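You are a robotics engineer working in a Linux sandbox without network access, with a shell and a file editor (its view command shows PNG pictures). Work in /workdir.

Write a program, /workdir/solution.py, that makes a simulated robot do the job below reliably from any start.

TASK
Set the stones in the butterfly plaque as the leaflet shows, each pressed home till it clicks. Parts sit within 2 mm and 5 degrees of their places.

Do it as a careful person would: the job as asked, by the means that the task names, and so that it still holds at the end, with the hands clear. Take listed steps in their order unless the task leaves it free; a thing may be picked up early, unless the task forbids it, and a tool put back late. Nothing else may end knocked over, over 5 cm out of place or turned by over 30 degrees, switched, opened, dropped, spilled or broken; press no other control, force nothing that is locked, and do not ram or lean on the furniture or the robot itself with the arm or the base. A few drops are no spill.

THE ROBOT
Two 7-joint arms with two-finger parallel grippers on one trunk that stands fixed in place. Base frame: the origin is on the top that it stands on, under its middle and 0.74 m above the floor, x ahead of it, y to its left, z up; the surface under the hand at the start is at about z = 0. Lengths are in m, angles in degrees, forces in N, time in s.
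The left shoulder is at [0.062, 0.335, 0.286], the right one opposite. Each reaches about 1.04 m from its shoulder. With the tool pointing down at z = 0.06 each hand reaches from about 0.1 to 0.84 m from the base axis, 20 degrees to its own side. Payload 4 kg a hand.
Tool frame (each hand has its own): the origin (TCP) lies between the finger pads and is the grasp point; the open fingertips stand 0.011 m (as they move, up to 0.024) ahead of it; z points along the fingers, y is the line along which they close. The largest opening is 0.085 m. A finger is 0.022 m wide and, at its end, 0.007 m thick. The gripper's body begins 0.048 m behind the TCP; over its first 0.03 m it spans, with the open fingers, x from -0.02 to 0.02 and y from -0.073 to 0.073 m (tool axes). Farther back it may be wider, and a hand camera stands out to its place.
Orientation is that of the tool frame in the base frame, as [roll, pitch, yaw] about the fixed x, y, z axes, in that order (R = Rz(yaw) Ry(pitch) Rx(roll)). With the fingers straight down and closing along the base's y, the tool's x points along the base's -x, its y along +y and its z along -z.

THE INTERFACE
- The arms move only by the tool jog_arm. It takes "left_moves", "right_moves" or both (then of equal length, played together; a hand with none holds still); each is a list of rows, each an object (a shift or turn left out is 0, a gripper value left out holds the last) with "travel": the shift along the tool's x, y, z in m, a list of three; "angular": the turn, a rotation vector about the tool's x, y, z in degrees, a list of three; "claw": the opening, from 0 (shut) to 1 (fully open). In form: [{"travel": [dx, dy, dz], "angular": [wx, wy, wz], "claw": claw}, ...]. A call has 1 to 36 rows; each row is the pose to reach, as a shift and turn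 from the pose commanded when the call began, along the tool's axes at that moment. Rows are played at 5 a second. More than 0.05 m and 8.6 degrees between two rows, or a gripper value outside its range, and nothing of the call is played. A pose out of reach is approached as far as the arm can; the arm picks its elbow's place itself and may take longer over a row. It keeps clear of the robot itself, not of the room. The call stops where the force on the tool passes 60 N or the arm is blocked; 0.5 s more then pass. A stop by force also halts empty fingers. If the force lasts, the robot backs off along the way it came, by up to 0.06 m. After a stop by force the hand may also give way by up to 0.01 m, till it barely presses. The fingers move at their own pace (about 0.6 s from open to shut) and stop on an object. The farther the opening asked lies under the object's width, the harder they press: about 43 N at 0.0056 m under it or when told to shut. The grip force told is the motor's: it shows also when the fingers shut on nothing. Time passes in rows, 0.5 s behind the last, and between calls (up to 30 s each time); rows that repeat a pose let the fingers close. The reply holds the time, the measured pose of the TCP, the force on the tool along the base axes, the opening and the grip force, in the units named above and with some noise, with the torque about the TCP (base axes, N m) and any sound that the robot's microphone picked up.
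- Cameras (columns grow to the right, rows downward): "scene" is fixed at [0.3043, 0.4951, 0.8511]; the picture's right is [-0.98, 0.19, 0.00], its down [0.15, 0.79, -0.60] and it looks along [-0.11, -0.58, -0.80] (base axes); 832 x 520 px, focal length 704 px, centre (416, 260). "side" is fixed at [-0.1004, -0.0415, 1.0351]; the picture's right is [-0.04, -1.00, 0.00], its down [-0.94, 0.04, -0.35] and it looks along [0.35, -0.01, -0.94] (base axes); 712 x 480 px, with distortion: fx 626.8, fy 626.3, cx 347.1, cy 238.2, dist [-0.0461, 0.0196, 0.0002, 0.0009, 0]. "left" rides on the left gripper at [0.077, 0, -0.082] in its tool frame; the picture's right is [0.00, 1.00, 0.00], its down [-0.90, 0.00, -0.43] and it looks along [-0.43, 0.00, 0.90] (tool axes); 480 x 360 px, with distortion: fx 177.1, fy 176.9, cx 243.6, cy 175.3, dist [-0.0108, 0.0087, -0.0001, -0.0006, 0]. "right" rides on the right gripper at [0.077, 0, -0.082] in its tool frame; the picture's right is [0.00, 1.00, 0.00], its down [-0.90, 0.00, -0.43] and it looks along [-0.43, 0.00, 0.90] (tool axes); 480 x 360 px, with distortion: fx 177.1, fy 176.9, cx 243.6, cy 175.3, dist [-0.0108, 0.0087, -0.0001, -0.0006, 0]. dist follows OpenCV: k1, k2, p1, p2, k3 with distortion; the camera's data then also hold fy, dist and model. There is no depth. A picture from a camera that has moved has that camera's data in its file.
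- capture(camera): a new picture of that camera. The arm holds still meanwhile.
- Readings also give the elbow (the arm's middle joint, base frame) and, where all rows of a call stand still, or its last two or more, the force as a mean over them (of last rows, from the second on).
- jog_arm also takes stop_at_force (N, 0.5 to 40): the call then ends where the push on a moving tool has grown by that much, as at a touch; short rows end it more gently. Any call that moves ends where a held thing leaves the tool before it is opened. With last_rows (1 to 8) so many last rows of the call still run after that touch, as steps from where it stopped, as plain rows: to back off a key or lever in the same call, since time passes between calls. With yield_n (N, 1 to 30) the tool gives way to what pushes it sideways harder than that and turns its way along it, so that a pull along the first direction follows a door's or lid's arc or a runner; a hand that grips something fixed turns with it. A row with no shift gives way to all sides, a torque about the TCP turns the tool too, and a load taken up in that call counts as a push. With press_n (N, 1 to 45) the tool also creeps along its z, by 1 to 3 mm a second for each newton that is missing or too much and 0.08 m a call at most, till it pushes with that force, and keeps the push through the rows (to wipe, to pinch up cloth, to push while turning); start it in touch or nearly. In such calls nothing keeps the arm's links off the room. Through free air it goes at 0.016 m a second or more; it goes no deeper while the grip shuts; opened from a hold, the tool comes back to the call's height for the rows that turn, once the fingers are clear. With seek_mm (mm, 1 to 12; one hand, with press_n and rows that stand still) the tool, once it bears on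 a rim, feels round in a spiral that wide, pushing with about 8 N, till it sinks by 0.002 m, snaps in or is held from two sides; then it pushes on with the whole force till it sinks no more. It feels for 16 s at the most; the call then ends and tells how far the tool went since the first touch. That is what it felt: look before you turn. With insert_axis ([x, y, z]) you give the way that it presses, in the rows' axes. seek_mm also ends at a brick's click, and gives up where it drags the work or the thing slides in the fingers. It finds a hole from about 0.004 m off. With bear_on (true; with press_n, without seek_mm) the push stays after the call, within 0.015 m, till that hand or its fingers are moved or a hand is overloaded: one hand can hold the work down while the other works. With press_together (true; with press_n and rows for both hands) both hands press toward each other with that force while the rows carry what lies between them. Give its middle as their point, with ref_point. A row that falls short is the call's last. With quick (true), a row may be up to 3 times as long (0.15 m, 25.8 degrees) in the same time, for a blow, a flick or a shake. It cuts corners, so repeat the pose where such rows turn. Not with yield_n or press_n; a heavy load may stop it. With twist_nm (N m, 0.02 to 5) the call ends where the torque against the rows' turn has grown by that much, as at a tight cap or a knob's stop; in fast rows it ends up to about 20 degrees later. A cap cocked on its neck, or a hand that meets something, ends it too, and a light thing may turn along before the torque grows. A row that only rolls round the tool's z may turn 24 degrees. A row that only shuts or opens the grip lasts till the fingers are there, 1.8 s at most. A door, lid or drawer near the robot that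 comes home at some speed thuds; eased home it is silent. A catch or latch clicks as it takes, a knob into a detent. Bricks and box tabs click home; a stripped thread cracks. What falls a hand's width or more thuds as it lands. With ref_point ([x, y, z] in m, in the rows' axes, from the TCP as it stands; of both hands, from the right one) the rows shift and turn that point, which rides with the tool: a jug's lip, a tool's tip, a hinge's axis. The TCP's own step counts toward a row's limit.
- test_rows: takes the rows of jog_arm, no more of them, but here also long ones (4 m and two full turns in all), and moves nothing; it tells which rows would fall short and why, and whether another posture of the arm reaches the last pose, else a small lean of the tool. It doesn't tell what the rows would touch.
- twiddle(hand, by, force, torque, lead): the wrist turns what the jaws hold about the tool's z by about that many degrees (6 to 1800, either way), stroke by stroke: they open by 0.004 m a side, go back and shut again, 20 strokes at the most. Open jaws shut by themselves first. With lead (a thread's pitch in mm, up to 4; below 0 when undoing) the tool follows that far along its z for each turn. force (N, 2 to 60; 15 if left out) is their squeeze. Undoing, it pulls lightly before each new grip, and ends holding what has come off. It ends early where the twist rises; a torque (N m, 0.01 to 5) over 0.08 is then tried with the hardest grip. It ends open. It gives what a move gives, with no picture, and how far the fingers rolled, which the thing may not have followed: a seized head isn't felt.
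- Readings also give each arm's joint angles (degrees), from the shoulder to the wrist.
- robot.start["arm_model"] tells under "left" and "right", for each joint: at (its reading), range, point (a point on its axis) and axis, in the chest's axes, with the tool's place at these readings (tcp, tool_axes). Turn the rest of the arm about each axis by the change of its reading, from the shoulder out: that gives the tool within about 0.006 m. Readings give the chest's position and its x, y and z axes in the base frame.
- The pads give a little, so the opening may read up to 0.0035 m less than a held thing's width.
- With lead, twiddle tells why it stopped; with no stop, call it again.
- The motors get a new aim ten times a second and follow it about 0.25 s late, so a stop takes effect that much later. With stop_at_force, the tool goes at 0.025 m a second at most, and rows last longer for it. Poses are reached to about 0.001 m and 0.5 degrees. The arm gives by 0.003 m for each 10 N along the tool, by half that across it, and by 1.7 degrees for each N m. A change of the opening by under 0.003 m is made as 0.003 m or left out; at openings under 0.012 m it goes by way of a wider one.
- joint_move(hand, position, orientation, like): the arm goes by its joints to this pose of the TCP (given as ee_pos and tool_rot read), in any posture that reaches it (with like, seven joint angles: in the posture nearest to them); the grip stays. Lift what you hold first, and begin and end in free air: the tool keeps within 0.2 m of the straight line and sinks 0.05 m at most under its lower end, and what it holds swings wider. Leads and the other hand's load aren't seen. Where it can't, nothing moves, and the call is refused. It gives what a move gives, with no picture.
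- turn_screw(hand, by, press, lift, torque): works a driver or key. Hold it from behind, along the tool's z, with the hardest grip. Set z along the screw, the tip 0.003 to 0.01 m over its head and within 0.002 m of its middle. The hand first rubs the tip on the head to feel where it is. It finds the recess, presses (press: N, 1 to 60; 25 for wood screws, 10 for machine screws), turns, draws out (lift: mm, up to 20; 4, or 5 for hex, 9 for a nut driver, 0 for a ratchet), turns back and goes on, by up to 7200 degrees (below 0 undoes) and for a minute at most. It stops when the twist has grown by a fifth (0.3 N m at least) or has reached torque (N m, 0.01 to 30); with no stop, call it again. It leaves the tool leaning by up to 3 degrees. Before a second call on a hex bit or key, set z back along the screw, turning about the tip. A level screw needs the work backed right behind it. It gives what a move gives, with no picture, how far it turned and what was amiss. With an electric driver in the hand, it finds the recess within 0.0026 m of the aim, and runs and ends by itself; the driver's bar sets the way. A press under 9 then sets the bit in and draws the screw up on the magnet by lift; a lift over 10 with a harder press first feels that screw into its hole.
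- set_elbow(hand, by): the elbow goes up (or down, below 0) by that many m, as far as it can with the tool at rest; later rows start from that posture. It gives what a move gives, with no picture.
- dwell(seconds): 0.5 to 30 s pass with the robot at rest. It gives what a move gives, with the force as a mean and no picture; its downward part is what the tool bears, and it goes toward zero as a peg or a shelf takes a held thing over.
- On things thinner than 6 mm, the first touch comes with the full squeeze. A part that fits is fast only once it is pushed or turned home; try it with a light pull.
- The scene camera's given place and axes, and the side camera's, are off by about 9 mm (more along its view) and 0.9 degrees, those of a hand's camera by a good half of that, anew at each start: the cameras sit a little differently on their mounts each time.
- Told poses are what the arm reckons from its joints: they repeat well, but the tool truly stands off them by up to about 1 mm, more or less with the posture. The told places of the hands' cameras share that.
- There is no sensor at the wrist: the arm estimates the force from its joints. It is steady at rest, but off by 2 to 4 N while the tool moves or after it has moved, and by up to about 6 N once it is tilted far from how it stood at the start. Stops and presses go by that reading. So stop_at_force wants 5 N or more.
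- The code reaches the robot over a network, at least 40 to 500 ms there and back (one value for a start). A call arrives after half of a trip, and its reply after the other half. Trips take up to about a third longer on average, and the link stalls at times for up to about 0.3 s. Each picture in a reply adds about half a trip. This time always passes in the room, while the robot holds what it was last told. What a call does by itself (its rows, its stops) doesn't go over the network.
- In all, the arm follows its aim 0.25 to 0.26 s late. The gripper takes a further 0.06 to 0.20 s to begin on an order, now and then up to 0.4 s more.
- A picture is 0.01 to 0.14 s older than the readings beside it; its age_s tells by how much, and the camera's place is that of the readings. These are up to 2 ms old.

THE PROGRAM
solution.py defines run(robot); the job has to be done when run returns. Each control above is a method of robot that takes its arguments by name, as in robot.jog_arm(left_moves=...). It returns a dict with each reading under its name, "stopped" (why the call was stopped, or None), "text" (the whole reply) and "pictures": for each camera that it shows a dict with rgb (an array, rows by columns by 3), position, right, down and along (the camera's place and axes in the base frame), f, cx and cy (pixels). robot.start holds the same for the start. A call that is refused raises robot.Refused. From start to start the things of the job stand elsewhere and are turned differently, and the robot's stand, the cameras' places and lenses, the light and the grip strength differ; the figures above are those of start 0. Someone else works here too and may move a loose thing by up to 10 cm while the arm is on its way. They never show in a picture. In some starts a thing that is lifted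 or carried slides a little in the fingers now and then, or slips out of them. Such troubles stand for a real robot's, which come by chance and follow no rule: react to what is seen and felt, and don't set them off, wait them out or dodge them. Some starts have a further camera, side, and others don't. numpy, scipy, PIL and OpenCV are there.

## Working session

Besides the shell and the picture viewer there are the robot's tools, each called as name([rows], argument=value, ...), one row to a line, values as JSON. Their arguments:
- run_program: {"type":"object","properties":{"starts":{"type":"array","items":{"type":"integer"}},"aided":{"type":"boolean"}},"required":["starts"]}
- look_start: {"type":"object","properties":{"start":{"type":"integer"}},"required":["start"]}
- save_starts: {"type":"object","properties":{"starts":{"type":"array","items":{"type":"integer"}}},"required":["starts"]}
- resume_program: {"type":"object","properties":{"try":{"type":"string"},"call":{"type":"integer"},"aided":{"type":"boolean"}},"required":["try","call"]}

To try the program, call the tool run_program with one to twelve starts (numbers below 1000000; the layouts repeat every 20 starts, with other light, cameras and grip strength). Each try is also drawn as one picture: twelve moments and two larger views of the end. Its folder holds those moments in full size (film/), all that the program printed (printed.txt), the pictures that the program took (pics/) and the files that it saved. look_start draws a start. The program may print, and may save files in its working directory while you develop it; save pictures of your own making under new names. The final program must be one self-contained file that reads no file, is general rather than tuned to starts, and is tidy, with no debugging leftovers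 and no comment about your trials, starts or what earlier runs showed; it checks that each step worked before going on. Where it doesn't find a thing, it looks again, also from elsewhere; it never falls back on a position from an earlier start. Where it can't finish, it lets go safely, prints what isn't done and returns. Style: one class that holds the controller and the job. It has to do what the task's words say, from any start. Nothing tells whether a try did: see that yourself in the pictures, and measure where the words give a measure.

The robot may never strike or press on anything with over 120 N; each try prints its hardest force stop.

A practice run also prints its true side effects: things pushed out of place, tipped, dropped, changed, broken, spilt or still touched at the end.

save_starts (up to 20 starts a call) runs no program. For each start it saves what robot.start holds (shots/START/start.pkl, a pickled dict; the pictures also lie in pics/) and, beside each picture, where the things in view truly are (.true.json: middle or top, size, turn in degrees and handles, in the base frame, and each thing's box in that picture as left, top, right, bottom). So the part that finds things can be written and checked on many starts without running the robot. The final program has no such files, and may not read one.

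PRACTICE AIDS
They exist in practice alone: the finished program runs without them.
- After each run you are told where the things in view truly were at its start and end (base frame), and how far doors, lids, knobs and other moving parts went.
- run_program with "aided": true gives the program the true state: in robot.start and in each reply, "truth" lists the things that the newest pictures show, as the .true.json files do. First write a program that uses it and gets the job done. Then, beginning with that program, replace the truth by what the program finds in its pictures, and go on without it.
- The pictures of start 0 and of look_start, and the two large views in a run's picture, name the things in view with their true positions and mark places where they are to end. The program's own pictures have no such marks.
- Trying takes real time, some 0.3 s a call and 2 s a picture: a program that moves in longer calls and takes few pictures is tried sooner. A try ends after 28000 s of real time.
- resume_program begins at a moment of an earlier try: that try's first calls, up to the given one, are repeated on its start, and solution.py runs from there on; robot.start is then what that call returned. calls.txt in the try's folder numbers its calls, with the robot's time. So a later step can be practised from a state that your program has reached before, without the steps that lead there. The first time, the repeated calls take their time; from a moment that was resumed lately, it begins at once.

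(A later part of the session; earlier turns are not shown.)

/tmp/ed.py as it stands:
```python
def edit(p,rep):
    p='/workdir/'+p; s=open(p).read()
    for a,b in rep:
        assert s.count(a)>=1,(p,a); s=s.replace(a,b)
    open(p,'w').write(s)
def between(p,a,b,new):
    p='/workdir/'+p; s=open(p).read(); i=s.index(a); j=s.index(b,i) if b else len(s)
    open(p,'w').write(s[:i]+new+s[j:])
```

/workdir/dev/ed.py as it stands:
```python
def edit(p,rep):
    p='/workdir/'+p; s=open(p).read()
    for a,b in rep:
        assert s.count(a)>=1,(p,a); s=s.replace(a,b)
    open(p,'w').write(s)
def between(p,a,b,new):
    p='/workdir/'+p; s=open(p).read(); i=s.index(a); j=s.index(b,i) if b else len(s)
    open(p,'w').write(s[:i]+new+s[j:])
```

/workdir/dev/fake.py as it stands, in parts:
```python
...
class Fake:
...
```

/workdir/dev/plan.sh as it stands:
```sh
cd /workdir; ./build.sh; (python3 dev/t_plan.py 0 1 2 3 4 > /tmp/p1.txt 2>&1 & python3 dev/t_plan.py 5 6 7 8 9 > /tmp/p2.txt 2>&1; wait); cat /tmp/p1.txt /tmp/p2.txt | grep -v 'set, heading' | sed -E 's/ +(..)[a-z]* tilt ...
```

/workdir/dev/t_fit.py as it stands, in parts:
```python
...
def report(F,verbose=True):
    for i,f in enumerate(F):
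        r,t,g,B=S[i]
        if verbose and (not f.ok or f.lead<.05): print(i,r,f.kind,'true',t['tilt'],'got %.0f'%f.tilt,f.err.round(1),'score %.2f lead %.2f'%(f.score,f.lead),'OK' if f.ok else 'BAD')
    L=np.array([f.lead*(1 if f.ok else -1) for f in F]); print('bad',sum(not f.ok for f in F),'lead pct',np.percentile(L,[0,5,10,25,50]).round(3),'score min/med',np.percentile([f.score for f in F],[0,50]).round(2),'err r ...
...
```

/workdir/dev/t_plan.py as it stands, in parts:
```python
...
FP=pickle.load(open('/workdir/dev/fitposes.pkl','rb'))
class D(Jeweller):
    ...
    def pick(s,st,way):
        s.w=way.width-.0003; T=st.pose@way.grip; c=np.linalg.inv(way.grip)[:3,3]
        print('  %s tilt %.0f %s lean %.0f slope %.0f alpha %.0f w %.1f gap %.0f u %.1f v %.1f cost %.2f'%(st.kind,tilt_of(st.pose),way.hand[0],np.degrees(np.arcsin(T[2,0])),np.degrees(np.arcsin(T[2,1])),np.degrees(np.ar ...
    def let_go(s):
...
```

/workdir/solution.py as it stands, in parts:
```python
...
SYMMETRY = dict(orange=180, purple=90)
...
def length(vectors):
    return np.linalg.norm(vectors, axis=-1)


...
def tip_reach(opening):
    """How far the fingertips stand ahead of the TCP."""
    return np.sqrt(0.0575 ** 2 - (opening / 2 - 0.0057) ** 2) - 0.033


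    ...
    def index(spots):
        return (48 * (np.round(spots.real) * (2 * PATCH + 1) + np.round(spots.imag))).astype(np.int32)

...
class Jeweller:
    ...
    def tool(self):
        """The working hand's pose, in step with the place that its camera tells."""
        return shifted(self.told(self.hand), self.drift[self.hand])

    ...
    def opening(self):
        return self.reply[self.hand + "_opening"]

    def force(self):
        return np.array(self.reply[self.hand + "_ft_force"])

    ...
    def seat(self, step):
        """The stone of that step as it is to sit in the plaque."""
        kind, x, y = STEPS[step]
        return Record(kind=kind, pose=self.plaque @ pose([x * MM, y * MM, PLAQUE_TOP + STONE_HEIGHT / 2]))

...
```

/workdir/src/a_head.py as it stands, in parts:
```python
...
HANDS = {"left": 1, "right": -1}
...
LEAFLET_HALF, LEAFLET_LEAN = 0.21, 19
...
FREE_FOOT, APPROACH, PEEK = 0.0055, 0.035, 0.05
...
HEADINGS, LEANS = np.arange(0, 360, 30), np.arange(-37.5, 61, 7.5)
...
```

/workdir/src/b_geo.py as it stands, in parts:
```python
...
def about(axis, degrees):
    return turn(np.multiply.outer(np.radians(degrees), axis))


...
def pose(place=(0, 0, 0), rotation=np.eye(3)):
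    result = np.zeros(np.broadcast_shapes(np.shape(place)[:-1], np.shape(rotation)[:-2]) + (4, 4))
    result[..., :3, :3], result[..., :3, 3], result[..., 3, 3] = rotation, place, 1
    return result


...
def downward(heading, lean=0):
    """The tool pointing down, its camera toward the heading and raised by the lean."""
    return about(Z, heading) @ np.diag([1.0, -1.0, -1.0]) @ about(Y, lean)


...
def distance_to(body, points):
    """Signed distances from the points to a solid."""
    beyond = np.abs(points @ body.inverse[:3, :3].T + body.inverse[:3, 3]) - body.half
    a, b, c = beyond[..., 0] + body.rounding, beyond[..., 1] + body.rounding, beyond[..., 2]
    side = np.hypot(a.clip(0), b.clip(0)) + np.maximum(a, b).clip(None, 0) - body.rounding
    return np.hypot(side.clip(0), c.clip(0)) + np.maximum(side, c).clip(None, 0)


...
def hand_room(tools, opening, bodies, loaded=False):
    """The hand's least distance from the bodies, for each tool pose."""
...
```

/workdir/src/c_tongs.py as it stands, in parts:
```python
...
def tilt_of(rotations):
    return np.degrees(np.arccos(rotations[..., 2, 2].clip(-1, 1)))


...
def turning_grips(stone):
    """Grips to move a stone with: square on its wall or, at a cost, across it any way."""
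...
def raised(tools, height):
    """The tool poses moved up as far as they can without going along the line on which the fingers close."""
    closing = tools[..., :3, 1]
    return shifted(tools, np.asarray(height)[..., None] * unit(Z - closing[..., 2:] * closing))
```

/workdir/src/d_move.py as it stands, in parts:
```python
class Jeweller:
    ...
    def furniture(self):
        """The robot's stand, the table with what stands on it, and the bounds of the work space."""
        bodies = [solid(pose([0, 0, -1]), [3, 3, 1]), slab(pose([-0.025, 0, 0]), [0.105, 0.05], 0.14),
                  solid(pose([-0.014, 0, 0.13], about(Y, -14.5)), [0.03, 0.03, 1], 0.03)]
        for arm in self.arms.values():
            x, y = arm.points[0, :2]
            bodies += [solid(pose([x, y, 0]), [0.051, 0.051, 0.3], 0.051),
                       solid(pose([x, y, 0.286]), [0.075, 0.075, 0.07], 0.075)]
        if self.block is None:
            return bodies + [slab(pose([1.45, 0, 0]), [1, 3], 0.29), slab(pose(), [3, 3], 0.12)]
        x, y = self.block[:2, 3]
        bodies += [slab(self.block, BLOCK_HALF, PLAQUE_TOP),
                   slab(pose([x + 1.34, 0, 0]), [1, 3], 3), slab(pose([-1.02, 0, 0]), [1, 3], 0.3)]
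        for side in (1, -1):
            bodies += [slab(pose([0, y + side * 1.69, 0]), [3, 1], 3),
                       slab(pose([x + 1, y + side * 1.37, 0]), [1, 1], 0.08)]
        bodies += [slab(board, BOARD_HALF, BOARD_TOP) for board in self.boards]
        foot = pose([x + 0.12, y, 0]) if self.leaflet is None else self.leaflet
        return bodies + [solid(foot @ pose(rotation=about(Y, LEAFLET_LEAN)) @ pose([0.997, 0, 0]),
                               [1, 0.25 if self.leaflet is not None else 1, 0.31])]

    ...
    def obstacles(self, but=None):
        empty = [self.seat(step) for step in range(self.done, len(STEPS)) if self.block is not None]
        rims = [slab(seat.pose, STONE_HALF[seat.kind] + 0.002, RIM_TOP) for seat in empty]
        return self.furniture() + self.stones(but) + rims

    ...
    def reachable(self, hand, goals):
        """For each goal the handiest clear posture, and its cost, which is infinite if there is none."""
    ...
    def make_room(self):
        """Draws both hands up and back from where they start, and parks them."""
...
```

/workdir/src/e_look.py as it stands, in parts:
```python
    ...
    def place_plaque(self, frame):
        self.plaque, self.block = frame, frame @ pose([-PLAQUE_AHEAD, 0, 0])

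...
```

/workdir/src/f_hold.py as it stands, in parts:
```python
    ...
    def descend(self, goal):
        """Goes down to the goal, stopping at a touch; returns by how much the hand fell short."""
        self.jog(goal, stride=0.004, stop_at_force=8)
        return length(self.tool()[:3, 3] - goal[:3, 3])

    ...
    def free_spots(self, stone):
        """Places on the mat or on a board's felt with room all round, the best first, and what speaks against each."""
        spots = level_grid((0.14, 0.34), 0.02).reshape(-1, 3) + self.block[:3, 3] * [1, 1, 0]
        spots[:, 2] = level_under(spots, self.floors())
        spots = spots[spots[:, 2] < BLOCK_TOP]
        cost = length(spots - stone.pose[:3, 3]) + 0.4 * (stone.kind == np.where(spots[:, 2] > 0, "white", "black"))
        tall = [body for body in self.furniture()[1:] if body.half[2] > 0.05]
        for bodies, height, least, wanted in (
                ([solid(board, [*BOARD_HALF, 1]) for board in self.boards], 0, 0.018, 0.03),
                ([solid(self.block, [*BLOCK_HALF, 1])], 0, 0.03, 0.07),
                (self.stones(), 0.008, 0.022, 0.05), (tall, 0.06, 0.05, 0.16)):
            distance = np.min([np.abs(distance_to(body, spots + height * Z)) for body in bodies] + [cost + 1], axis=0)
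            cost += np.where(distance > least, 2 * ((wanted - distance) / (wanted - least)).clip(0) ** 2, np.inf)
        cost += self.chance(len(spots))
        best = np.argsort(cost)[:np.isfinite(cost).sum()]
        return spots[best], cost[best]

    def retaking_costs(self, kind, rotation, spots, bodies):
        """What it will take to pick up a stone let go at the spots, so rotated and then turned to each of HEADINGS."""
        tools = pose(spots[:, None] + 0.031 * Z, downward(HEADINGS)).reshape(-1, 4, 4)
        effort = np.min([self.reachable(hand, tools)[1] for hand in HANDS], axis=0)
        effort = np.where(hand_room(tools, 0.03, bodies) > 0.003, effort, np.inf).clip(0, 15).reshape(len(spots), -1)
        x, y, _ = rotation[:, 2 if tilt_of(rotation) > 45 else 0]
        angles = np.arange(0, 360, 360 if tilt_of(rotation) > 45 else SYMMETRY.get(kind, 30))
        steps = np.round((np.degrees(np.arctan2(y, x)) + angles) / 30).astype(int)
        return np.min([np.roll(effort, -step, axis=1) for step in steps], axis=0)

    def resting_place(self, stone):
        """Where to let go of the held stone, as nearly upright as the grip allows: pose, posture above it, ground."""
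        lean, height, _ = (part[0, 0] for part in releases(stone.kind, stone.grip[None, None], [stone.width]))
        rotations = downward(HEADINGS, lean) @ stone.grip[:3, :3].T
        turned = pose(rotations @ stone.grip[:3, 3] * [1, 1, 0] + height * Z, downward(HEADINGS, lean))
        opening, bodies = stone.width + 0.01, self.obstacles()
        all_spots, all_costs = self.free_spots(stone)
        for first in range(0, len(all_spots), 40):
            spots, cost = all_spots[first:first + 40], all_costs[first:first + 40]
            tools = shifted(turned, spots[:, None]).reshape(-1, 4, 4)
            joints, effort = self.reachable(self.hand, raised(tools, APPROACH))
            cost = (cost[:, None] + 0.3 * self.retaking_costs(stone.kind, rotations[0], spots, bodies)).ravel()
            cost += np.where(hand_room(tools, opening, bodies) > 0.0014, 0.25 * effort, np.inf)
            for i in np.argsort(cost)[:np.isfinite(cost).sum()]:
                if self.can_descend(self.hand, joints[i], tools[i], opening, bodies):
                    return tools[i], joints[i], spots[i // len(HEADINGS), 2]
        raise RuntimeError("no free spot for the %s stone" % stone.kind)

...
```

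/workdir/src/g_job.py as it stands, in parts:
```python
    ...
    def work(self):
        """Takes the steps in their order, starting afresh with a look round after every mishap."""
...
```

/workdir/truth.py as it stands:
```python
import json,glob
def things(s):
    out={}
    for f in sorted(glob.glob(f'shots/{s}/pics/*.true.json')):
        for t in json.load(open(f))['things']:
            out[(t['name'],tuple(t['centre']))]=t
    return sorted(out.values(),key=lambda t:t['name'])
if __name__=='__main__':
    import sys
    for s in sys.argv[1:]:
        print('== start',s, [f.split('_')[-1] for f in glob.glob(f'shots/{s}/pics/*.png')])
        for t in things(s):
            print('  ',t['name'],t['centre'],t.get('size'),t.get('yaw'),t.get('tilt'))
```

```bash
cd /workdir && export OMP_NUM_THREADS=1 OPENBLAS_NUM_THREADS=1; ls /tmp/ed.py && python3 - <<'E'
exec(open('/tmp/ed.py').read())
edit('src/f_hold.py',[("tall = [body for body in self.furniture() if distance_to(body, self.block[:3, 3] + 0.05 * Z) > 0.1]","tall = [body for body in self.furniture()[1:] if body.half[2] > 0.05]")])
E
cp /tmp/ed.py dev/ed.py; sh dev/plan.sh; echo; python3 truth.py 7 | grep -E 'leaflet'
```

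```text
/tmp/ed.py

 0 or0>0(1.56 @-40,220) or35>8(0.80 @-40,220) bl180>90(4.54 @0,-200) bl90>22(1.84 @0,-260) te0>7(0.58 @40,-200) pu90>90(3.71 @60,-220) pu90>22(1.47 @80,-240) pi90>90(3.22 @40,-200) pi90>22(1.65 @80,-220) wh135>90(3.79 @-120,240) wh90>90(3.20 @-120,240) wh90>90(3.08 @-120,240) wh90>90(3.08 @-120,240) wh90>90(3.08 @-120,240) done 9 674 
 1 or135>90(3.74 @40,-220) or90>15(1.37 @-80,-220) bl90>90(3.28 @-60,180) bl90>23(1.78 @-140,300) te32>7(0.48 @-60,220) wh0>0(0.56 @-60,-220) done 11 502 
 2 or180>90(4.49 @20,240) or90>23(1.50 @20,240) bl180>90(4.50 @20,240) bl90>23(1.55 @-120,280) te37>0(0.68 @-20,220) wh135>90(3.58 @0,200) wh90>22(1.53 @0,220) wh90>90(3.21 @-120,-180) wh90>23(1.55 @-100,-300) done 11 587 
 3 or0>0(4.81 @-40,180) or180>90(4.60 @-60,-200) or90>15(1.58 @-40,180) te28>7(0.41 @40,180) pu0>0(0.91 @-40,-200) pi0>0(1.13 @20,200) done 11 576 
 4 or180>90(4.54 @20,-180) or90>15(1.30 @20,-180) bl180>97(4.68 @0,-180) bl90>23(1.55 @20,-180) te36>7(0.86 @-0,-200) pu90>15(2.39 @40,180) pi90>90(3.50 @-20,-200) pi90>22(1.64 @40,-200) wh180>98(5.15 @-20,220) wh90>23(1.59 @-20,220) done 11 598 
 5 or90>22(1.48 @-20,180) te0>0(0.84 @20,-220) ERR no pink stone is in sight done 8 303 
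 6 or90>15(2.22 @20,-180) te36>8(0.58 @-0,180) pi90>23(1.56 @-20,220) wh90>90(3.47 @-120,180) wh90>22(1.64 @-140,160) wh90>22(1.80 @-100,-320) done 11 544 
 7 or26>0(1.69 @-60,-200) bl90>23(1.79 @20,220) te34>0(0.73 @100,-240) pu90>90(3.47 @-60,-200) pu90>15(1.40 @40,-200) pi180>90(4.60 @-40,180) pi90>23(1.56 @-40,180) ERR the fingers can't get at the pink stone done 8 450 
 8 or90>90(3.79 @20,-200) or90>15(1.56 @140,-300) or90>22(1.77 @100,-280) te29>8(0.83 @-60,-200) pu0>0(5.06 @20,220) pu90>90(3.46 @-60,-200) pu90>15(1.40 @100,-280) wh90>22(1.76 @-60,-200) done 11 691 
 9 or180>105(10.28 @-60,-220) or90>15(5.28 @20,-220) bl180>90(4.87 @40,180) bl90>23(1.55 @40,180) te34>0(0.71 @-60,220) te180>90(4.10 @-60,-220) te90>15(1.24 @20,-220) wh90>30(2.66 @20,-180) done 11 600 
   butterfly plaque leaflet [0.578, 0.041, 0.133] [0.42, 0.193, 0.265] -97.0 0
```

```bash
cd /workdir && export OMP_NUM_THREADS=1 OPENBLAS_NUM_THREADS=1; cat > /tmp/dbg.py <<'E'
import sys
src=open('/workdir/dev/t_plan.py').read()
head,tail=src.split("for n in map(int,sys.argv[1:]):")
exec(head)
def setup(n):
    f=Fake(n); d=D(f); d.make_room()
    for t in f.T:
        c=np.array(t['centre']); nm=t['name']
        if nm=='setting block': d.place_plaque(pose([c[0]+.001,c[1],0],about(Z,t['yaw']+90)))
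        if nm=='stone board': d.boards.append(pose([c[0],c[1],0],about(Z,t['yaw']+90)))
        if nm.endswith('leaflet'): d.leaflet=pose([c[0],c[1],0],about(Z,t['yaw']+90))@pose([-.097,0,0])
    d.loose=[Record(kind=k,pose=p,measured=False,expected=None,id=i) for i,(k,p) in enumerate(FP[n])]
    return d
d=setup(7); st=[s for s in d.loose if s.kind=='pink' and s.pose[0,3]>.4][0]; d.loose=[st]; d.done=8
np.set_printoptions(precision=3)
print(st.pose[:3,3]-d.block[:3,3],st.pose[:3,2],[round(float(distance_to(b,st.pose[:3,3])),3) for b in d.furniture()])
g,w,c=turning_grips(st); T=st.pose@g; B=d.obstacles(but=st)
out=[]
for i in range(len(g)):
    ok=np.isfinite(c[i])
    if ok.any():
        r=hand_room(T[i][ok],w[i]+.005,B); j=r.argmax(); t=T[i][ok][j]; out.append((r[j]*1e3,np.degrees(np.arctan2(t[1,0],t[0,0])),np.degrees(np.arcsin(t[2,0])),c[i][ok][j],w[i]*1e3,hand_room(raised(t,APPROACH)[None],PEEK,B)[0]*1e3))
out.sort(reverse=True); print(np.array(out[:8]).round(1))
d=setup(0); d.loose=[]; d.done=9; sp=d.block[:3,3]+[-.12,.24,0]
for lean in (0,-7):
  for h in HANDS: print(h,lean,d.reachable(h,pose(sp+(.031+(lean!=0)*.035)*Z,downward(HEADINGS,lean)))[1].round(1))
E
python3 /tmp/dbg.py; grep white /tmp/p1.txt | head -3
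```

```text
[ 0.103 -0.121  0.008] [-0.745 -0.667  0.   ] [0.008, 0.38, 0.415, 0.59, 0.603, 0.347, 0.384, 0.01, 0.237, 0.453, 0.811, 0.491, 0.569, 0.249, 0.289, 0.042, 0.017]
[[  1.2 135.    0.    4.6  16.    6.4]
 [  0.6 150.  -15.    4.4  17.9   9. ]
 [  0.5 150.    0.    4.5  17.9  10.9]
 [  0.2 135.  -15.    4.5  16.    4.7]
 [  0.2 -45.   15.    4.5  16.    4.7]
 [  0.1 180.  -15.    5.3  19.2  16.9]
 [ -0.  165.  -15.    4.5  19.   12.9]
 [ -1.  150.  -30.    4.7  17.9   7.6]]
left 0 [inf inf inf inf inf inf inf inf inf inf inf inf]
right 0 [1.5 1.5 1.5 1.5 1.5 1.5 1.5 1.7 1.9 2.1 1.8 1.6]
left -7 [inf inf inf inf inf inf inf inf inf inf inf inf]
right -7 [1.5 1.5 1.5 1.5 1.5 1.6 1.6 1.6 1.8 2.1 1.7 1.5]
  white tilt 135 r lean 15 slope -0 alpha -120 w 16.0 gap 8 u -0.0 v 1.5 cost 3.79 [0.7s] -> lean -30 tilt 90 drop 0.5 at [-120.  240.    9.]
  white tilt 90 r lean 0 slope -0 alpha -90 w 16.0 gap 8 u 0.0 v 3.0 cost 3.20 [0.7s] -> lean 0 tilt 90 drop 0.5 at [-120.  240.    9.]
  white tilt 90 r lean -0 slope -0 alpha -90 w 16.0 gap 8 u 0.0 v 3.0 cost 3.08 [0.7s] -> lean 0 tilt 90 drop 0.5 at [-120.  240.    9.]
```

```bash
cd /workdir && export OMP_NUM_THREADS=1 OPENBLAS_NUM_THREADS=1; python3 - <<'E'
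exec(open('dev/ed.py').read())
edit('src/f_hold.py',[("""        tools = pose(spots[:, None] + 0.031 * Z, downward(HEADINGS)).reshape(-1, 4, 4)
        effort = np.min([self.reachable(hand, tools)[1] for hand in HANDS], axis=0)
        effort = np.where(hand_room(tools, 0.03, bodies) > 0.003, effort, np.inf).clip(0, 15).reshape(len(spots), -1)
""","""        tools = pose(spots[:, None] + (0.031 + APPROACH) * Z, downward(HEADINGS)).reshape(-1, 4, 4)
        effort = np.min([self.reachable(hand, tools)[1] for hand in HANDS], axis=0)
        effort = (effort + 400 * (0.025 - hand_room(tools, PEEK, bodies)).clip(0)).clip(0, 15).reshape(len(spots), -1)
"""),("""    def retaking_costs(self, kind, rotation, spots, bodies):""","""    def retaking_costs(self, kind, rotation, spots):"""),
("hand_room(tools, PEEK, bodies)).clip","hand_room(tools, PEEK, self.furniture())).clip"),
("rotations[0], spots, bodies)","rotations[0], spots)")])
edit('src/d_move.py',[("[1, 0.25 if self.leaflet is not None else 1, 0.31]","[1, 1 if self.leaflet is None else LEAFLET_HALF + 0.012, 0.31]")])
E
sh dev/plan.sh
```

```text
 0 or0>0(1.56 @-40,220) or35>0(0.77 @-40,220) bl180>90(4.54 @140,-240) bl90>22(1.80 @140,-240) te0>7(0.58 @40,-200) pu90>90(3.71 @60,-220) pu90>23(1.47 @80,-220) pi90>90(3.22 @40,-200) pi90>23(1.65 @80,-220) wh135>90(3.79 @-120,240) wh90>23(1.62 @-120,220) wh0>0(0.84 @20,-180) done 11 694 
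 1 or135>90(3.74 @40,-240) or90>15(1.45 @20,-220) bl90>90(3.28 @-60,200) bl90>23(1.64 @-140,300) te32>7(0.48 @-60,220) wh0>0(0.56 @-60,-220) done 11 487 
 2 or180>90(4.49 @20,240) or90>23(1.50 @20,240) bl180>90(4.50 @20,240) bl90>23(1.55 @-120,280) te37>0(0.68 @-20,220) wh135>90(3.58 @0,200) wh90>23(1.62 @0,200) wh90>90(3.19 @-120,-180) wh90>22(1.55 @0,200) done 11 599 
 3 or0>0(4.81 @-40,180) or180>90(4.60 @120,-260) or90>23(1.43 @140,-280) te28>7(0.41 @40,180) pu0>0(0.91 @-40,-200) pi0>0(1.13 @20,200) done 11 506 
 4 or180>90(4.54 @20,-180) or90>15(1.30 @0,-200) bl180>97(4.68 @0,-200) bl90>23(1.61 @0,-200) te36>7(0.86 @-0,-200) pu90>15(2.39 @40,220) pi90>90(3.50 @-20,-200) pi90>22(1.64 @40,-200) wh180>97(5.15 @-100,300) wh90>15(2.12 @-120,-200) done 11 589 
 5 or90>22(1.48 @-20,180) te0>0(0.84 @20,-220) ERR no pink stone is in sight done 8 303 
 6 or90>15(1.31 @20,-180) te36>8(0.58 @20,220) pi90>23(1.56 @-20,220) wh90>90(3.47 @-120,180) wh90>22(1.64 @-140,160) wh90>22(1.80 @-100,-320) done 11 543 
 7 or26>0(1.69 @-60,-200) bl90>23(1.79 @20,220) te34>0(0.73 @100,-240) pu90>90(3.47 @-60,-200) pu90>15(1.40 @40,-200) pi180>90(4.60 @-40,180) pi90>23(1.56 @-40,180) pi90>90(7.21 @-60,-180) pi90>23(1.53 @40,-200) done 11 589 
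 8 or90>90(3.79 @100,260) or90>15(1.40 @20,-180) or90>22(1.79 @20,-180) te29>8(0.83 @-60,-200) pu0>0(5.06 @20,220) pu90>90(3.46 @-60,-200) pu90>15(1.40 @20,220) wh90>22(1.76 @20,-180) done 11 624 
 9 or180>105(10.28 @-60,-220) or90>15(5.28 @20,-220) bl180>90(4.87 @40,180) bl90>23(1.55 @40,180) te34>0(0.71 @-60,220) te180>90(4.10 @-60,-220) te90>15(1.24 @20,-220) wh90>30(2.66 @20,-180) done 11 600 
```

```bash
cd /workdir
cat > dev/watch.py <<'E'

import pickle, time, traceback
np.set_printoptions(suppress=True,linewidth=200,precision=1)
class Spy:
    def __init__(s,r,d): s.r,s.d,s.start,s.Refused,s.n=r,d,r.start,r.Refused,0
    def __getattr__(s,name):
        def f(**k):
            s.n+=1; rep=getattr(s.r,name)(**k); T=rep.get('truth') or []
            if isinstance(T,dict): T=T.get('things',T)
            if name=='capture': s.d.seen=T
            t=rep.get('text','')
            if rep.get('stopped') and 'stop_at_force' not in k: s.d.say('STOP',name,rep['stopped'])
            if 'heard' in t: s.d.say('  ',t[t.index('heard'):].split('\n')[0][:80])
            return rep
        return f
def ang(R): return np.degrees(np.arctan2(R[1,0],R[0,0]))
class Dev(Jeweller):
    def __init__(s,robot):
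        s.f=open('log.txt','w'); s.seen=[]; s.log=[]; s.tag=None; s.t0=time.time()
        super().__init__(Spy(robot,s))
    def say(s,*a): print('%4d %6.1f'%(s.robot.n,s.reply['clock']),*a,file=s.f,flush=True)
    def true(s,st):
        T=[t for t in s.seen if t['name'].endswith(' stone')]
        return min(T,key=lambda t:length(st.pose[:3,3]-t['centre'])) if T else None
    def vs(s,st):
        t=s.true(st)
        if t is None: return ''
        return 'TRUE %s err %s tilt %s'%(t['name'][:3],(st.pose[:3,3]-t['centre'])*1e3,t.get('tilt'))+(' dyaw %.0f'%((ang(st.pose)-t['yaw']+45)%90-45) if st.kind in SYMMETRY and t.get('tilt',0)<5 else '')
    def look(s):
        v=super().look(); d=dict(vars(v)); d.pop('free'); d.pop('tint'); d['rgb']=cv2.imencode('.png',d['rgb'])[1].tobytes()
        s.log.append(dict(tag=(s.tag,s.done,s.robot.n),view=d,tool=s.tool(),opening=s.opening(),truth=s.seen,white=s.white[s.hand],boards=list(s.boards),plaque=s.plaque,held=s.held and dict(vars(s.held))))
        return v
    def calibrate(s,h):
        s.tag='cal'; super().calibrate(h); s.say('cal',h,s.mount[h]*1e3,'plaque',s.plaque[:2,3]*1e3,'%.1f'%ang(s.plaque),'leaflet',None if s.leaflet is None else s.leaflet[:2,3]*1e3)
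    def survey(s,wide):
        s.tag='survey'; super().survey(wide); s.say('survey',wide,len(s.boards),'boards',' '.join('%s(%d,%d)%.1f'%(u.kind[:2],*u.pose[:2,3]*1e3,u.sign) for u in s.loose))
    def measure(s,st):
        s.tag='measure'; n=len(s.log); global FIT; FIT=None
        try: super().measure(st)
        finally: s.say('measure',st.kind,'pics %d-%d'%(n,len(s.log)-1),s.hand,st.pose[:3,3]*1e3,'tilt %.0f'%tilt_of(st.pose),FIT and 'score %.2f lead %.2f'%(FIT.score,FIT.lead),s.vs(st))
    def pick(s,st,way):
        s.tag='pick'; T=st.pose@way.grip; c=np.linalg.inv(way.grip)[:3,3]; p=st.pose[:3,3].copy()
        s.say('pick',way.hand,'head %.0f lean %.0f slope %.0f alpha %.0f w %.1f gap %.0f u %.1f v %.1f cost %.2f'%(ang(T),np.degrees(np.arcsin(T[2,0])),np.degrees(np.arcsin(T[2,1])),np.degrees(np.arctan2(way.grip[2,0],-way.grip[2,2])),way.width*1e3,(way.opening-way.width)*1e3,-c[0]*1e3,(tip_reach(way.width)-c[2])*1e3,way.cost))
        try: super().pick(st,way)
        finally: s.say('  located',(st.pose[:3,3]-p)*1e3,'score %.2f'%LOC,s.vs(st),'opening %.1f'%(s.opening()*1e3))
    def descend(s,g):
        r=super().descend(g); s.say('  descend',(s.tool()[:3,3]-g[:3,3])*1e3,s.force(),s.reply['stopped'] and 'stopped'); return r
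    def let_go(s):
        T=s.tool(); st=s.held
        if st: s.say('  let go at',T[:3,3]*1e3,'lean %.0f tilt %.0f opening %.1f'%(np.degrees(np.arcsin(T[2,0])),tilt_of(T@np.linalg.inv(st.grip)),s.opening()*1e3))
        super().let_go()
    def take_aim(s):
        s.tag='aim'; p=s.seat(s.done).pose[:3,3]; g=np.linalg.inv(s.held.grip)[:3,3]
        try: super().take_aim()
        finally: s.say('  aim pic',len(s.log)-1,'head %.0f'%ang(s.tool()),'seat moved',(s.seat(s.done).pose[:3,3]-p)*1e3,'share %.2f n %d'%(OUT.share,OUT.count),'in hand',(np.linalg.inv(s.held.grip)[:3,3]-g)*1e3,'score %.2f'%LOC,s.vs(s.held))
    def touch(s,h):
        r=super().touch(h); s.say('  touch %.1f'%(r*1e3),((s.tool()[:3,3]-h[:3,3])@h[:3,:3])[:2]*1e3,s.force()); return r
    def press(s):
        o=[]; snd=s.send; z=s.tool()[2,3]
        def send(*a,**k):
            r=snd(*a,**k); o.append('%.0f/%.1f'%(s.force()[2],(s.tool()[2,3]-z)*1e3)); return r
        s.send=send
        try: r=super().press()
        finally: del s.send
        s.say('  press',r,*o,s.force()); return r
_fit,_loc,_out,_print=fit_stone,locate,fit_outline,print
LOC=0
def fit_stone(*a,**k):
    global FIT; FIT=_fit(*a,**k); return FIT
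def locate(*a,**k):
    global LOC; r=_loc(*a,**k); LOC=r[1]; return r
def fit_outline(*a,**k):
    global OUT; OUT=_out(*a,**k); return OUT
def run(robot):
    global print
    d=Dev(robot)
    def print(*a,**k):
        if 'file' in k: return _print(*a,**k)
        d.say('!!',*a); _print(*a)
    try: d.work()
    finally:
        d.say('end real %.0f'%(time.time()-d.t0)); pickle.dump(d.log,open('log.pkl','wb'))
E
./build.sh dev/watch.py && wc solution.py
```

```text
 1660 10254 87643 solution.py
```

run_program(starts=[31,25,23], aided=true)

```text
start 31: the program ran to its end; ended at 1726 s after 979 calls; force stops 0; side effects: none; picture: runs/010_start31/film.png
truly, at the start (base frame, m): black round stone middle [0.234, 0.297, 0.018], turned 89.0 degrees; orange oval stone middle [0.219, 0.214, 0.018], turned 23.0 degrees; orange oval stone middle [0.347, -0.217, 0.018], turned -37.0 degrees; teal round stone middle [0.279, 0.272, 0.018], turned -85.0 degrees; pink round stone middle [0.326, 0.209, 0.018], turned -63.0 degrees; purple square stone middle [0.343, 0.249, 0.018], turned 30.0 degrees; white round stone middle [0.284, 0.22, 0.018], turned -85.0 degrees; teal round stone middle [0.286, -0.131, 0.018], turned -177.0 degrees; pink round stone middle [0.335, -0.137, 0.018], turned -77.0 degrees; purple square stone middle [0.237, -0.241, 0.011], turned 17.0 degrees; white round stone middle [0.229, -0.17, 0.018], turned 23.0 degrees; butterfly plaque leaflet middle [0.543, 0.046, 0.133], turned -85.0 degrees; stone board middle [0.281, 0.246, 0.005], turned -85.0 degrees; butterfly plaque middle [0.281, 0.03, 0.027], turned -90.0 degrees; setting block middle [0.28, 0.03, 0.015], turned -90.0 degrees; stone board middle [0.275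, -0.169, 0.005], turned -89.0 degrees
truly, at the end (base frame, m): black round stone middle [0.33, 0.029, 0.034], turned 127.0 degrees; orange oval stone middle [0.244, 0.03, 0.034], turned -88.0 degrees; orange oval stone middle [0.29, 0.03, 0.034], turned -95.0 degrees; teal round stone middle [0.307, 0.071, 0.034], turned 100.0 degrees; pink round stone middle [0.331, 0.105, 0.034], turned 114.0 degrees; purple square stone middle [0.257, 0.066, 0.034], turned -90.0 degrees; white round stone middle [0.227, 0.086, 0.034], turned 78.0 degrees; teal round stone middle [0.306, -0.013, 0.034], turned -34.0 degrees; pink round stone middle [0.33, -0.047, 0.034], turned 64.0 degrees; purple square stone middle [0.256, -0.006, 0.034], turned 180.0 degrees; white round stone middle [0.226, -0.026, 0.034], turned 136.0 degrees
Step 3: the right arm was stopped on its way
Step 3: no black stone is in sight
Step 3: the black stone is not where it was seen
Step 3: the black stone is not where it was seen
Step 3: the fingers did not close on the black stone
Step 5: the right arm was stopped on its way
Step 8: the left arm was stopped on its way
All the stones are set.

start 25: the program ran to its end; ended at 866 s after 510 calls; force stops 0; side effects: none; picture: runs/010_start25/film.png
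truly, at the start (base frame, m): black round stone middle [0.346, 0.13, 0.018], turned -108.0 degrees; orange oval stone middle [0.334, 0.097, 0.018], turned -91.0 degrees; orange oval stone middle [0.21, -0.207, 0.009], turned 0.0 degrees; teal round stone middle [0.229, 0.191, 0.018], turned 62.0 degrees; pink round stone middle [0.261, 0.1, 0.018], turned 74.0 degrees; purple square stone middle [0.314, 0.142, 0.018], turned -88.0 degrees; white round stone middle [0.354, 0.194, 0.008], turned 23.0 degrees; teal round stone middle [0.19, -0.33, 0.018], turned 120.0 degrees; pink round stone middle [0.284, -0.222, 0.018], turned -137.0 degrees; purple square stone middle [0.244, -0.292, 0.018], turned -80.0 degrees; white round stone middle [0.355, -0.316, 0.008], turned -48.0 degrees; butterfly plaque leaflet middle [0.539, 0.056, 0.133], turned -93.0 degrees; stone board middle [0.276, 0.136, 0.005], turned -98.0 degrees; stone board middle [0.263, -0.279, 0.005], turned -86.0 degrees; butterfly plaque middle [0.281, -0.07, 0.027], turned -90.0 degrees; setting block middle [0.28, -0.07, 0.015], turned -90.0 degrees
truly, at the end (base frame, m): black round stone middle [0.331, -0.07, 0.034], turned 116.0 degrees; orange oval stone middle [0.291, -0.07, 0.034], turned -90.0 degrees; orange oval stone middle [0.245, -0.07, 0.034], turned -95.0 degrees; teal round stone middle [0.308, -0.112, 0.034], turned 85.0 degrees; pink round stone middle [0.332, -0.146, 0.034], turned -128.0 degrees; purple square stone middle [0.258, -0.106, 0.034], turned -90.0 degrees; white round stone middle [0.228, -0.126, 0.034], turned 163.0 degrees; teal round stone middle [0.307, -0.028, 0.034], turned 97.0 degrees; pink round stone middle [0.331, 0.006, 0.034], turned 93.0 degrees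; purple square stone middle [0.257, -0.034, 0.034], turned 0.0 degrees; white round stone middle [0.227, -0.014, 0.034], turned -93.0 degrees
Step 6: the purple stone is not where it was seen
All the stones are set.

start 23: the program ran to its end; ended at 2279 s after 1128 calls; force stops 0; side effects: none; picture: runs/010_start23/film.png
truly, at the start (base frame, m): black round stone middle [0.262, 0.215, 0.018], turned 61.0 degrees; orange oval stone middle [0.132, 0.301, 0.008], turned -60.0 degrees; orange oval stone middle [0.288, -0.267, 0.008], turned 101.0 degrees; teal round stone middle [0.312, 0.187, 0.013], turned -58.0 degrees; pink round stone middle [0.131, 0.247, 0.008], turned 149.0 degrees; purple square stone middle [0.231, 0.249, 0.018], turned 74.0 degrees; white round stone middle [0.229, 0.287, 0.018], turned -172.0 degrees; teal round stone middle [0.221, -0.182, 0.018], turned -91.0 degrees; pink round stone middle [0.31, -0.192, 0.008], turned -41.0 degrees; purple square stone middle [0.125, -0.228, 0.008], turned -61.0 degrees; white round stone middle [0.196, -0.109, 0.008], turned -24.0 degrees; butterfly plaque leaflet middle [0.482, 0.088, 0.133], turned -98.0 degrees; butterfly plaque middle [0.231, 0.03, 0.027], turned -90.0 degrees; stone board middle [0.22, -0.175, 0.005], turned -90.0 degrees; setting block middle [0.23, 0.03, 0.015], turned -90.0 degrees; stone board middle [0.22, 0.235, 0.005], turned -90.0 degrees
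truly, at the end (base frame, m): black round stone middle [0.262, 0.215, 0.018], turned 61.0 degrees; orange oval stone middle [0.11, 0.3, 0.008], turned -92.0 degrees; orange oval stone middle [0.239, 0.029, 0.034], turned 90.0 degrees; teal round stone middle [0.312, 0.187, 0.013], turned -58.0 degrees; pink round stone middle [0.131, 0.247, 0.008], turned 149.0 degrees; purple square stone middle [0.231, 0.249, 0.018], turned 74.0 degrees; white round stone middle [0.229, 0.287, 0.018], turned -172.0 degrees; teal round stone middle [0.221, -0.182, 0.018], turned -91.0 degrees; pink round stone middle [0.31, -0.192, 0.008], turned -41.0 degrees; purple square stone middle [0.125, -0.228, 0.008], turned -61.0 degrees; white round stone middle [0.196, -0.109, 0.008], turned -24.0 degrees
Step 1: the fingers did not close on the orange stone
Step 1: the fingers can't get at the orange stone
Step 1: the fingers can't get at the orange stone
Step 2: the right hand did not arrive
Step 2: the fingers can't get at the orange stone
Step 2: the fingers can't get at the orange stone
Step 2: the fingers can't get at the orange stone
Step 2: the fingers can't get at the orange stone
Step 2: the fingers can't get at the orange stone
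Step 2: the fingers can't get at the orange stone
Step 2: the fingers can't get at the orange stone
Step 2: the fingers can't get at the orange stone
Step 2: the fingers can't get at the orange stone
Step 2: the fingers can't get at the orange stone
Step 2: the fingers can't get at the orange stone
Step 2: the fingers can't get at the orange stone
Step 2: it found no way there; nothing moved
Step 2: the fingers can't get at the orange stone
Step 2: the fingers can't get at the orange stone
Not set: orange, black, teal, teal, purple, purple, pink, pink, white, white
```

```bash
cd /workdir && cut -c1-190 runs/010_start25/log.txt | head -75
```

```text
  28   57.4 cal left [ 2.8  1.   3.5 -6.   2.7  1. ] plaque [280.6 -69.5] 0.1 leaflet [448.7  70.4]
  45   91.4 cal right [-0.6 -0.2  3.3  6.   5.1  0. ] plaque [281.3 -70.6] -0.0 leaflet [448.7  70.4]
  66  126.9 survey False 2 boards te(192,-331)0.8 te(228,190)1.0 pu(312,139)1.0 pu(243,-292)1.0 pi(261,100)1.0 pi(285,-222)1.0 or(335,97)1.0 or(213,-206)1.0 bl(345,131)0.9 wh(356,-316)0.9 wh
  73  148.8 measure orange pics 23-25 right [333.8  96.7  18.3] tilt 0 score 0.58 lead 0.22 TRUE ora err [-0.2 -0.3  0.3] tilt 0 dyaw 0
  73  148.8 pick right head -1 lean 0 slope 0 alpha 0 w 18.0 gap 8 u -0.0 v 2.5 cost 0.03
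  78  156.3   descend [ 0.2 -0.  -1. ] [ 0.1 -0.6  1.1] None
  80  158.6   located [0.7 0.  0. ] score 0.54 TRUE ora err [ 0.4 -0.3  0.3] tilt 0 dyaw 0 opening 17.9
  83  161.5   aim pic 27 head -0 seat moved [-1.  -0.8  0. ] share 0.97 n 130 in hand [0. 0. 0.] score 0.09 TRUE ora err [ 0.5 -0.8  0.5] tilt 0 dyaw 1
  85  165.2   touch 1.9 [ 0.3 -0.5] [-0.6 -0.2  0.9]
  91  169.0    heard: snap
  92  170.9   press True 6/-0.1 13/-0.1 18/-0.2 26/-0.3 30/-0.2 36/-1.4 4/-1.4 [-2.8  0.8  3.6]
  92  170.9   let go at [291.  -70.3  55.6] lean 0 tilt 0 opening 17.9
 106  194.3 measure orange pics 28-31 right [ 210.4 -206.8    9.4] tilt 90 score 0.61 lead 0.13 TRUE ora err [0.4 0.2 0.4] tilt 90
 106  194.3 pick left head 91 lean -7 slope 0 alpha 82 w 26.0 gap 8 u 2.0 v 3.0 cost 1.88
 116  220.5   descend [-0.1  0.6  0.1] [-2.3  1.  -1.5] None
 118  222.9   located [-1.3  0.7  0. ] score 0.43 TRUE ora err [-1.   0.8  0.4] tilt 90 opening 25.5
 124  238.4   descend [-0.  -0.1  0.1] [-2.9 -0.1 -0.1] None
 124  238.4   let go at [ 305.1 -262.4   33.7] lean 60 tilt 22 opening 25.5
 138  264.4 measure orange pics 33-35 left [ 317.6 -269.4   18. ] tilt 0 score 0.71 lead 0.32 TRUE ora err [-0.4  0.6  0. ] tilt 0 dyaw 6
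 138  264.4 pick left head -105 lean 0 slope 0 alpha 0 w 18.0 gap 8 u 0.0 v 2.5 cost 0.02
 143  271.8   descend [0.8 0.1 0.4] [-1.1  1.2  0.1] None
 145  274.1   located [0.3 0.3 0. ] score 0.57 TRUE ora err [-0.1  1.   0. ] tilt 0 dyaw 6 opening 17.9
 149  282.5   aim pic 37 head 0 seat moved [-0.6  1.1  0. ] share 1.00 n 181 in hand [-0. -0. -0.] score 0.13 TRUE ora err [-1.5  0.5 -0.1] tilt 0 dyaw 6
 151  286.5   touch 2.5 [-1.1  0.1] [-0.6 -0.3 -0.4]
 154  288.0    heard: snap
 155  289.9   press True 4/-0.1 10/-0.1 10/-2.5 3/-2.5 [-1.6  2.3  2.6]
 155  289.9   let go at [242.2 -70.2  56.4] lean -0 tilt 0 opening 17.9
 166  307.5 measure black pics 38-41 left [345.9 131.   17.5] tilt 0 score 0.34 lead 0.16 TRUE bla err [-0.1  1.  -0.5] tilt 0
 166  307.5 pick left head -43 lean 0 slope 0 alpha 0 w 16.0 gap 8 u -0.0 v 2.5 cost 0.10
 171  317.0   descend [0.3 0.5 0.3] [-0.3  1.4 -0.3] None
 173  319.2   located [ 0.3 -0.3  0. ] score 0.28 TRUE bla err [ 0.3  0.7 -0.5] tilt 0 opening 16.0
 177  329.0   aim pic 43 head -180 seat moved [ 0.8 -0.2 -0.1] share 1.00 n 199 in hand [-1.5 -0.   0. ] score 0.10 TRUE bla err [-0.7  0.  -0.4] tilt 0
 179  333.3   touch 0.8 [-0.4 -0.2] [-1.   3.3  0.1]
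 184  336.3    heard: snap
 185  338.3   press True 3/0.0 9/-0.1 13/-0.2 19/-0.3 21/-1.4 4/-1.3 [-2.3  2.8  4.5]
 185  338.3   let go at [329.4 -70.   55.7] lean -0 tilt 0 opening 16.0
 196  358.0 measure teal pics 44-46 left [ 189.7 -329.3   18.2] tilt 0 score 0.73 lead 0.31 TRUE tea err [-0.3  0.7  0.2] tilt 0
 196  358.0 pick left head 6 lean -7 slope 0 alpha -7 w 26.0 gap 8 u -0.0 v 3.0 cost 0.48
 201  368.2   descend [ 0.3  0.1 -0.3] [-0.8  2.1 -0.9] None
 203  370.4   located [0.  0.3 0. ] score 0.39 TRUE tea err [-0.3  1.   0.2] tilt 0 opening 26.0
 205  374.9   descend [-0.3  0.2  0.1] [-0.5  1.7 -0.8] None
 205  374.9   let go at [ 302.9 -289.7   39.4] lean -7 tilt 0 opening 26.0
 214  387.2 measure teal pics 48-50 left [ 300.5 -289.8   18. ] tilt 0 score 0.75 lead 0.30 TRUE tea err [0.5 0.2 0. ] tilt 0
 214  387.2 pick left head -101 lean 0 slope 0 alpha 0 w 26.0 gap 8 u 0.0 v 2.5 cost 0.02
 219  394.5   descend [-0.4  0.1  0.6] [-1.   0.7 -1.7] None
 221  397.0   located [ 0.  -0.3  0. ] score 0.44 TRUE tea err [ 0.5 -0.2  0. ] tilt 0 opening 25.5
 225  401.7   aim pic 52 head -120 seat moved [-0.6  0.2  0.1] share 0.99 n 156 in hand [-0.8 -0.   0. ] score 0.16 TRUE tea err [-0.6  0.1  0.9] tilt 0
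 227  405.5   touch 1.5 [-0.  -0.7] [-3.2  1.2  0.3]
 232  408.6    heard: snap
 233  410.5   press True 4/-0.1 11/-0.2 15/-0.3 22/-0.4 23/-1.3 2/-1.3 [-2.5  2.7  1.8]
 233  410.5   let go at [306.5 -28.3  56.5] lean -0 tilt 0 opening 25.5
 245  431.0 measure teal pics 53-55 left [229.4 190.6  18.4] tilt 0 score 0.60 lead 0.23 TRUE tea err [ 0.4 -0.4  0.4] tilt 0
 245  431.0 pick right head 98 lean 0 slope 0 alpha 0 w 26.0 gap 8 u -0.0 v 2.5 cost 0.37
 255  449.1   descend [0.3 0.4 0.3] [-0.1 -1.3  0.6] None
 257  451.4   located [0. 0. 0.] score 0.65 TRUE tea err [ 0.4 -0.4  0.4] tilt 0 opening 25.5
 261  456.4   aim pic 57 head 120 seat moved [ 0.8 -2.  -0. ] share 1.00 n 160 in hand [-1.3  0.   0. ] score 0.26 TRUE tea err [-0.3  0.1  0.1] tilt 0
 263  460.2   touch 1.4 [ 0.6 -0.6] [ 0.  -0.9  1.1]
 268  463.2    heard: snap
 269  465.2   press True 6/0.0 14/-0.1 19/-0.2 26/-0.4 29/-1.3 3/-1.3 [0.8 0.2 2.7]
 269  465.2   let go at [ 305.7 -112.1   56.1] lean 0 tilt 0 opening 25.5
 276  473.3 measure purple pics 58-59 right [312.2 139.8  19. ] tilt 0 None TRUE pin err [51.2 39.8  1. ] tilt 0 dyaw 16
 276  473.3 !! Step 6: the purple stone is not where it was seen
 314  530.2 survey True 2 boards pu(244,-294)1.0 pu(220,131)1.0 pi(284,-223)1.0 pi(261,98)1.0 wh(356,-316)0.9 wh(354,193)0.9
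 323  555.5 measure purple pics 77-79 right [ 244.8 -292.2   18.3] tilt 0 score 0.80 lead 0.41 TRUE pur err [ 0.8 -0.2  0.3] tilt 0 dyaw -0
 323  555.5 pick left head -170 lean 0 slope 0 alpha 0 w 18.0 gap 8 u 0.0 v 2.5 cost 0.39
 334  582.4   descend [0.2 0.1 0.2] [-0.8  1.  -1.4] None
 336  584.5   located [-1.  1.  0.] score 0.89 TRUE pur err [-0.2  0.8  0.3] tilt 0 dyaw -0 opening 17.9
 340  590.2   aim pic 81 head -91 seat moved [-1.2  0.5  0.1] share 1.00 n 149 in hand [-0.2  0.   0. ] score 0.32 TRUE pur err [-1.   0.5  0.1] tilt 0 dyaw 0
 342  594.1   touch 1.1 [-0.6 -0.6] [-0.6  2.1 -0.6]
 345  595.6    heard: snap
 346  597.5   press True 3/-0.1 10/-0.3 14/-1.2 2/-1.2 [-1.7  1.7  2.4]
 346  597.5   let go at [256.5 -33.2  56. ] lean 0 tilt 0 opening 17.9
 356  613.2 measure purple pics 82-84 left [220.5 138.1  18.2] tilt 0 score 0.94 lead 0.53 TRUE pur err [-0.5  1.1  0.2] tilt 0 dyaw 1
 356  613.2 pick right head 93 lean 0 slope 0 alpha 0 w 18.0 gap 8 u -0.0 v 2.5 cost 0.37
 365  630.1   descend [ 0.5 -0.2  0.2] [ 0.9 -1.3  1.9] None
```

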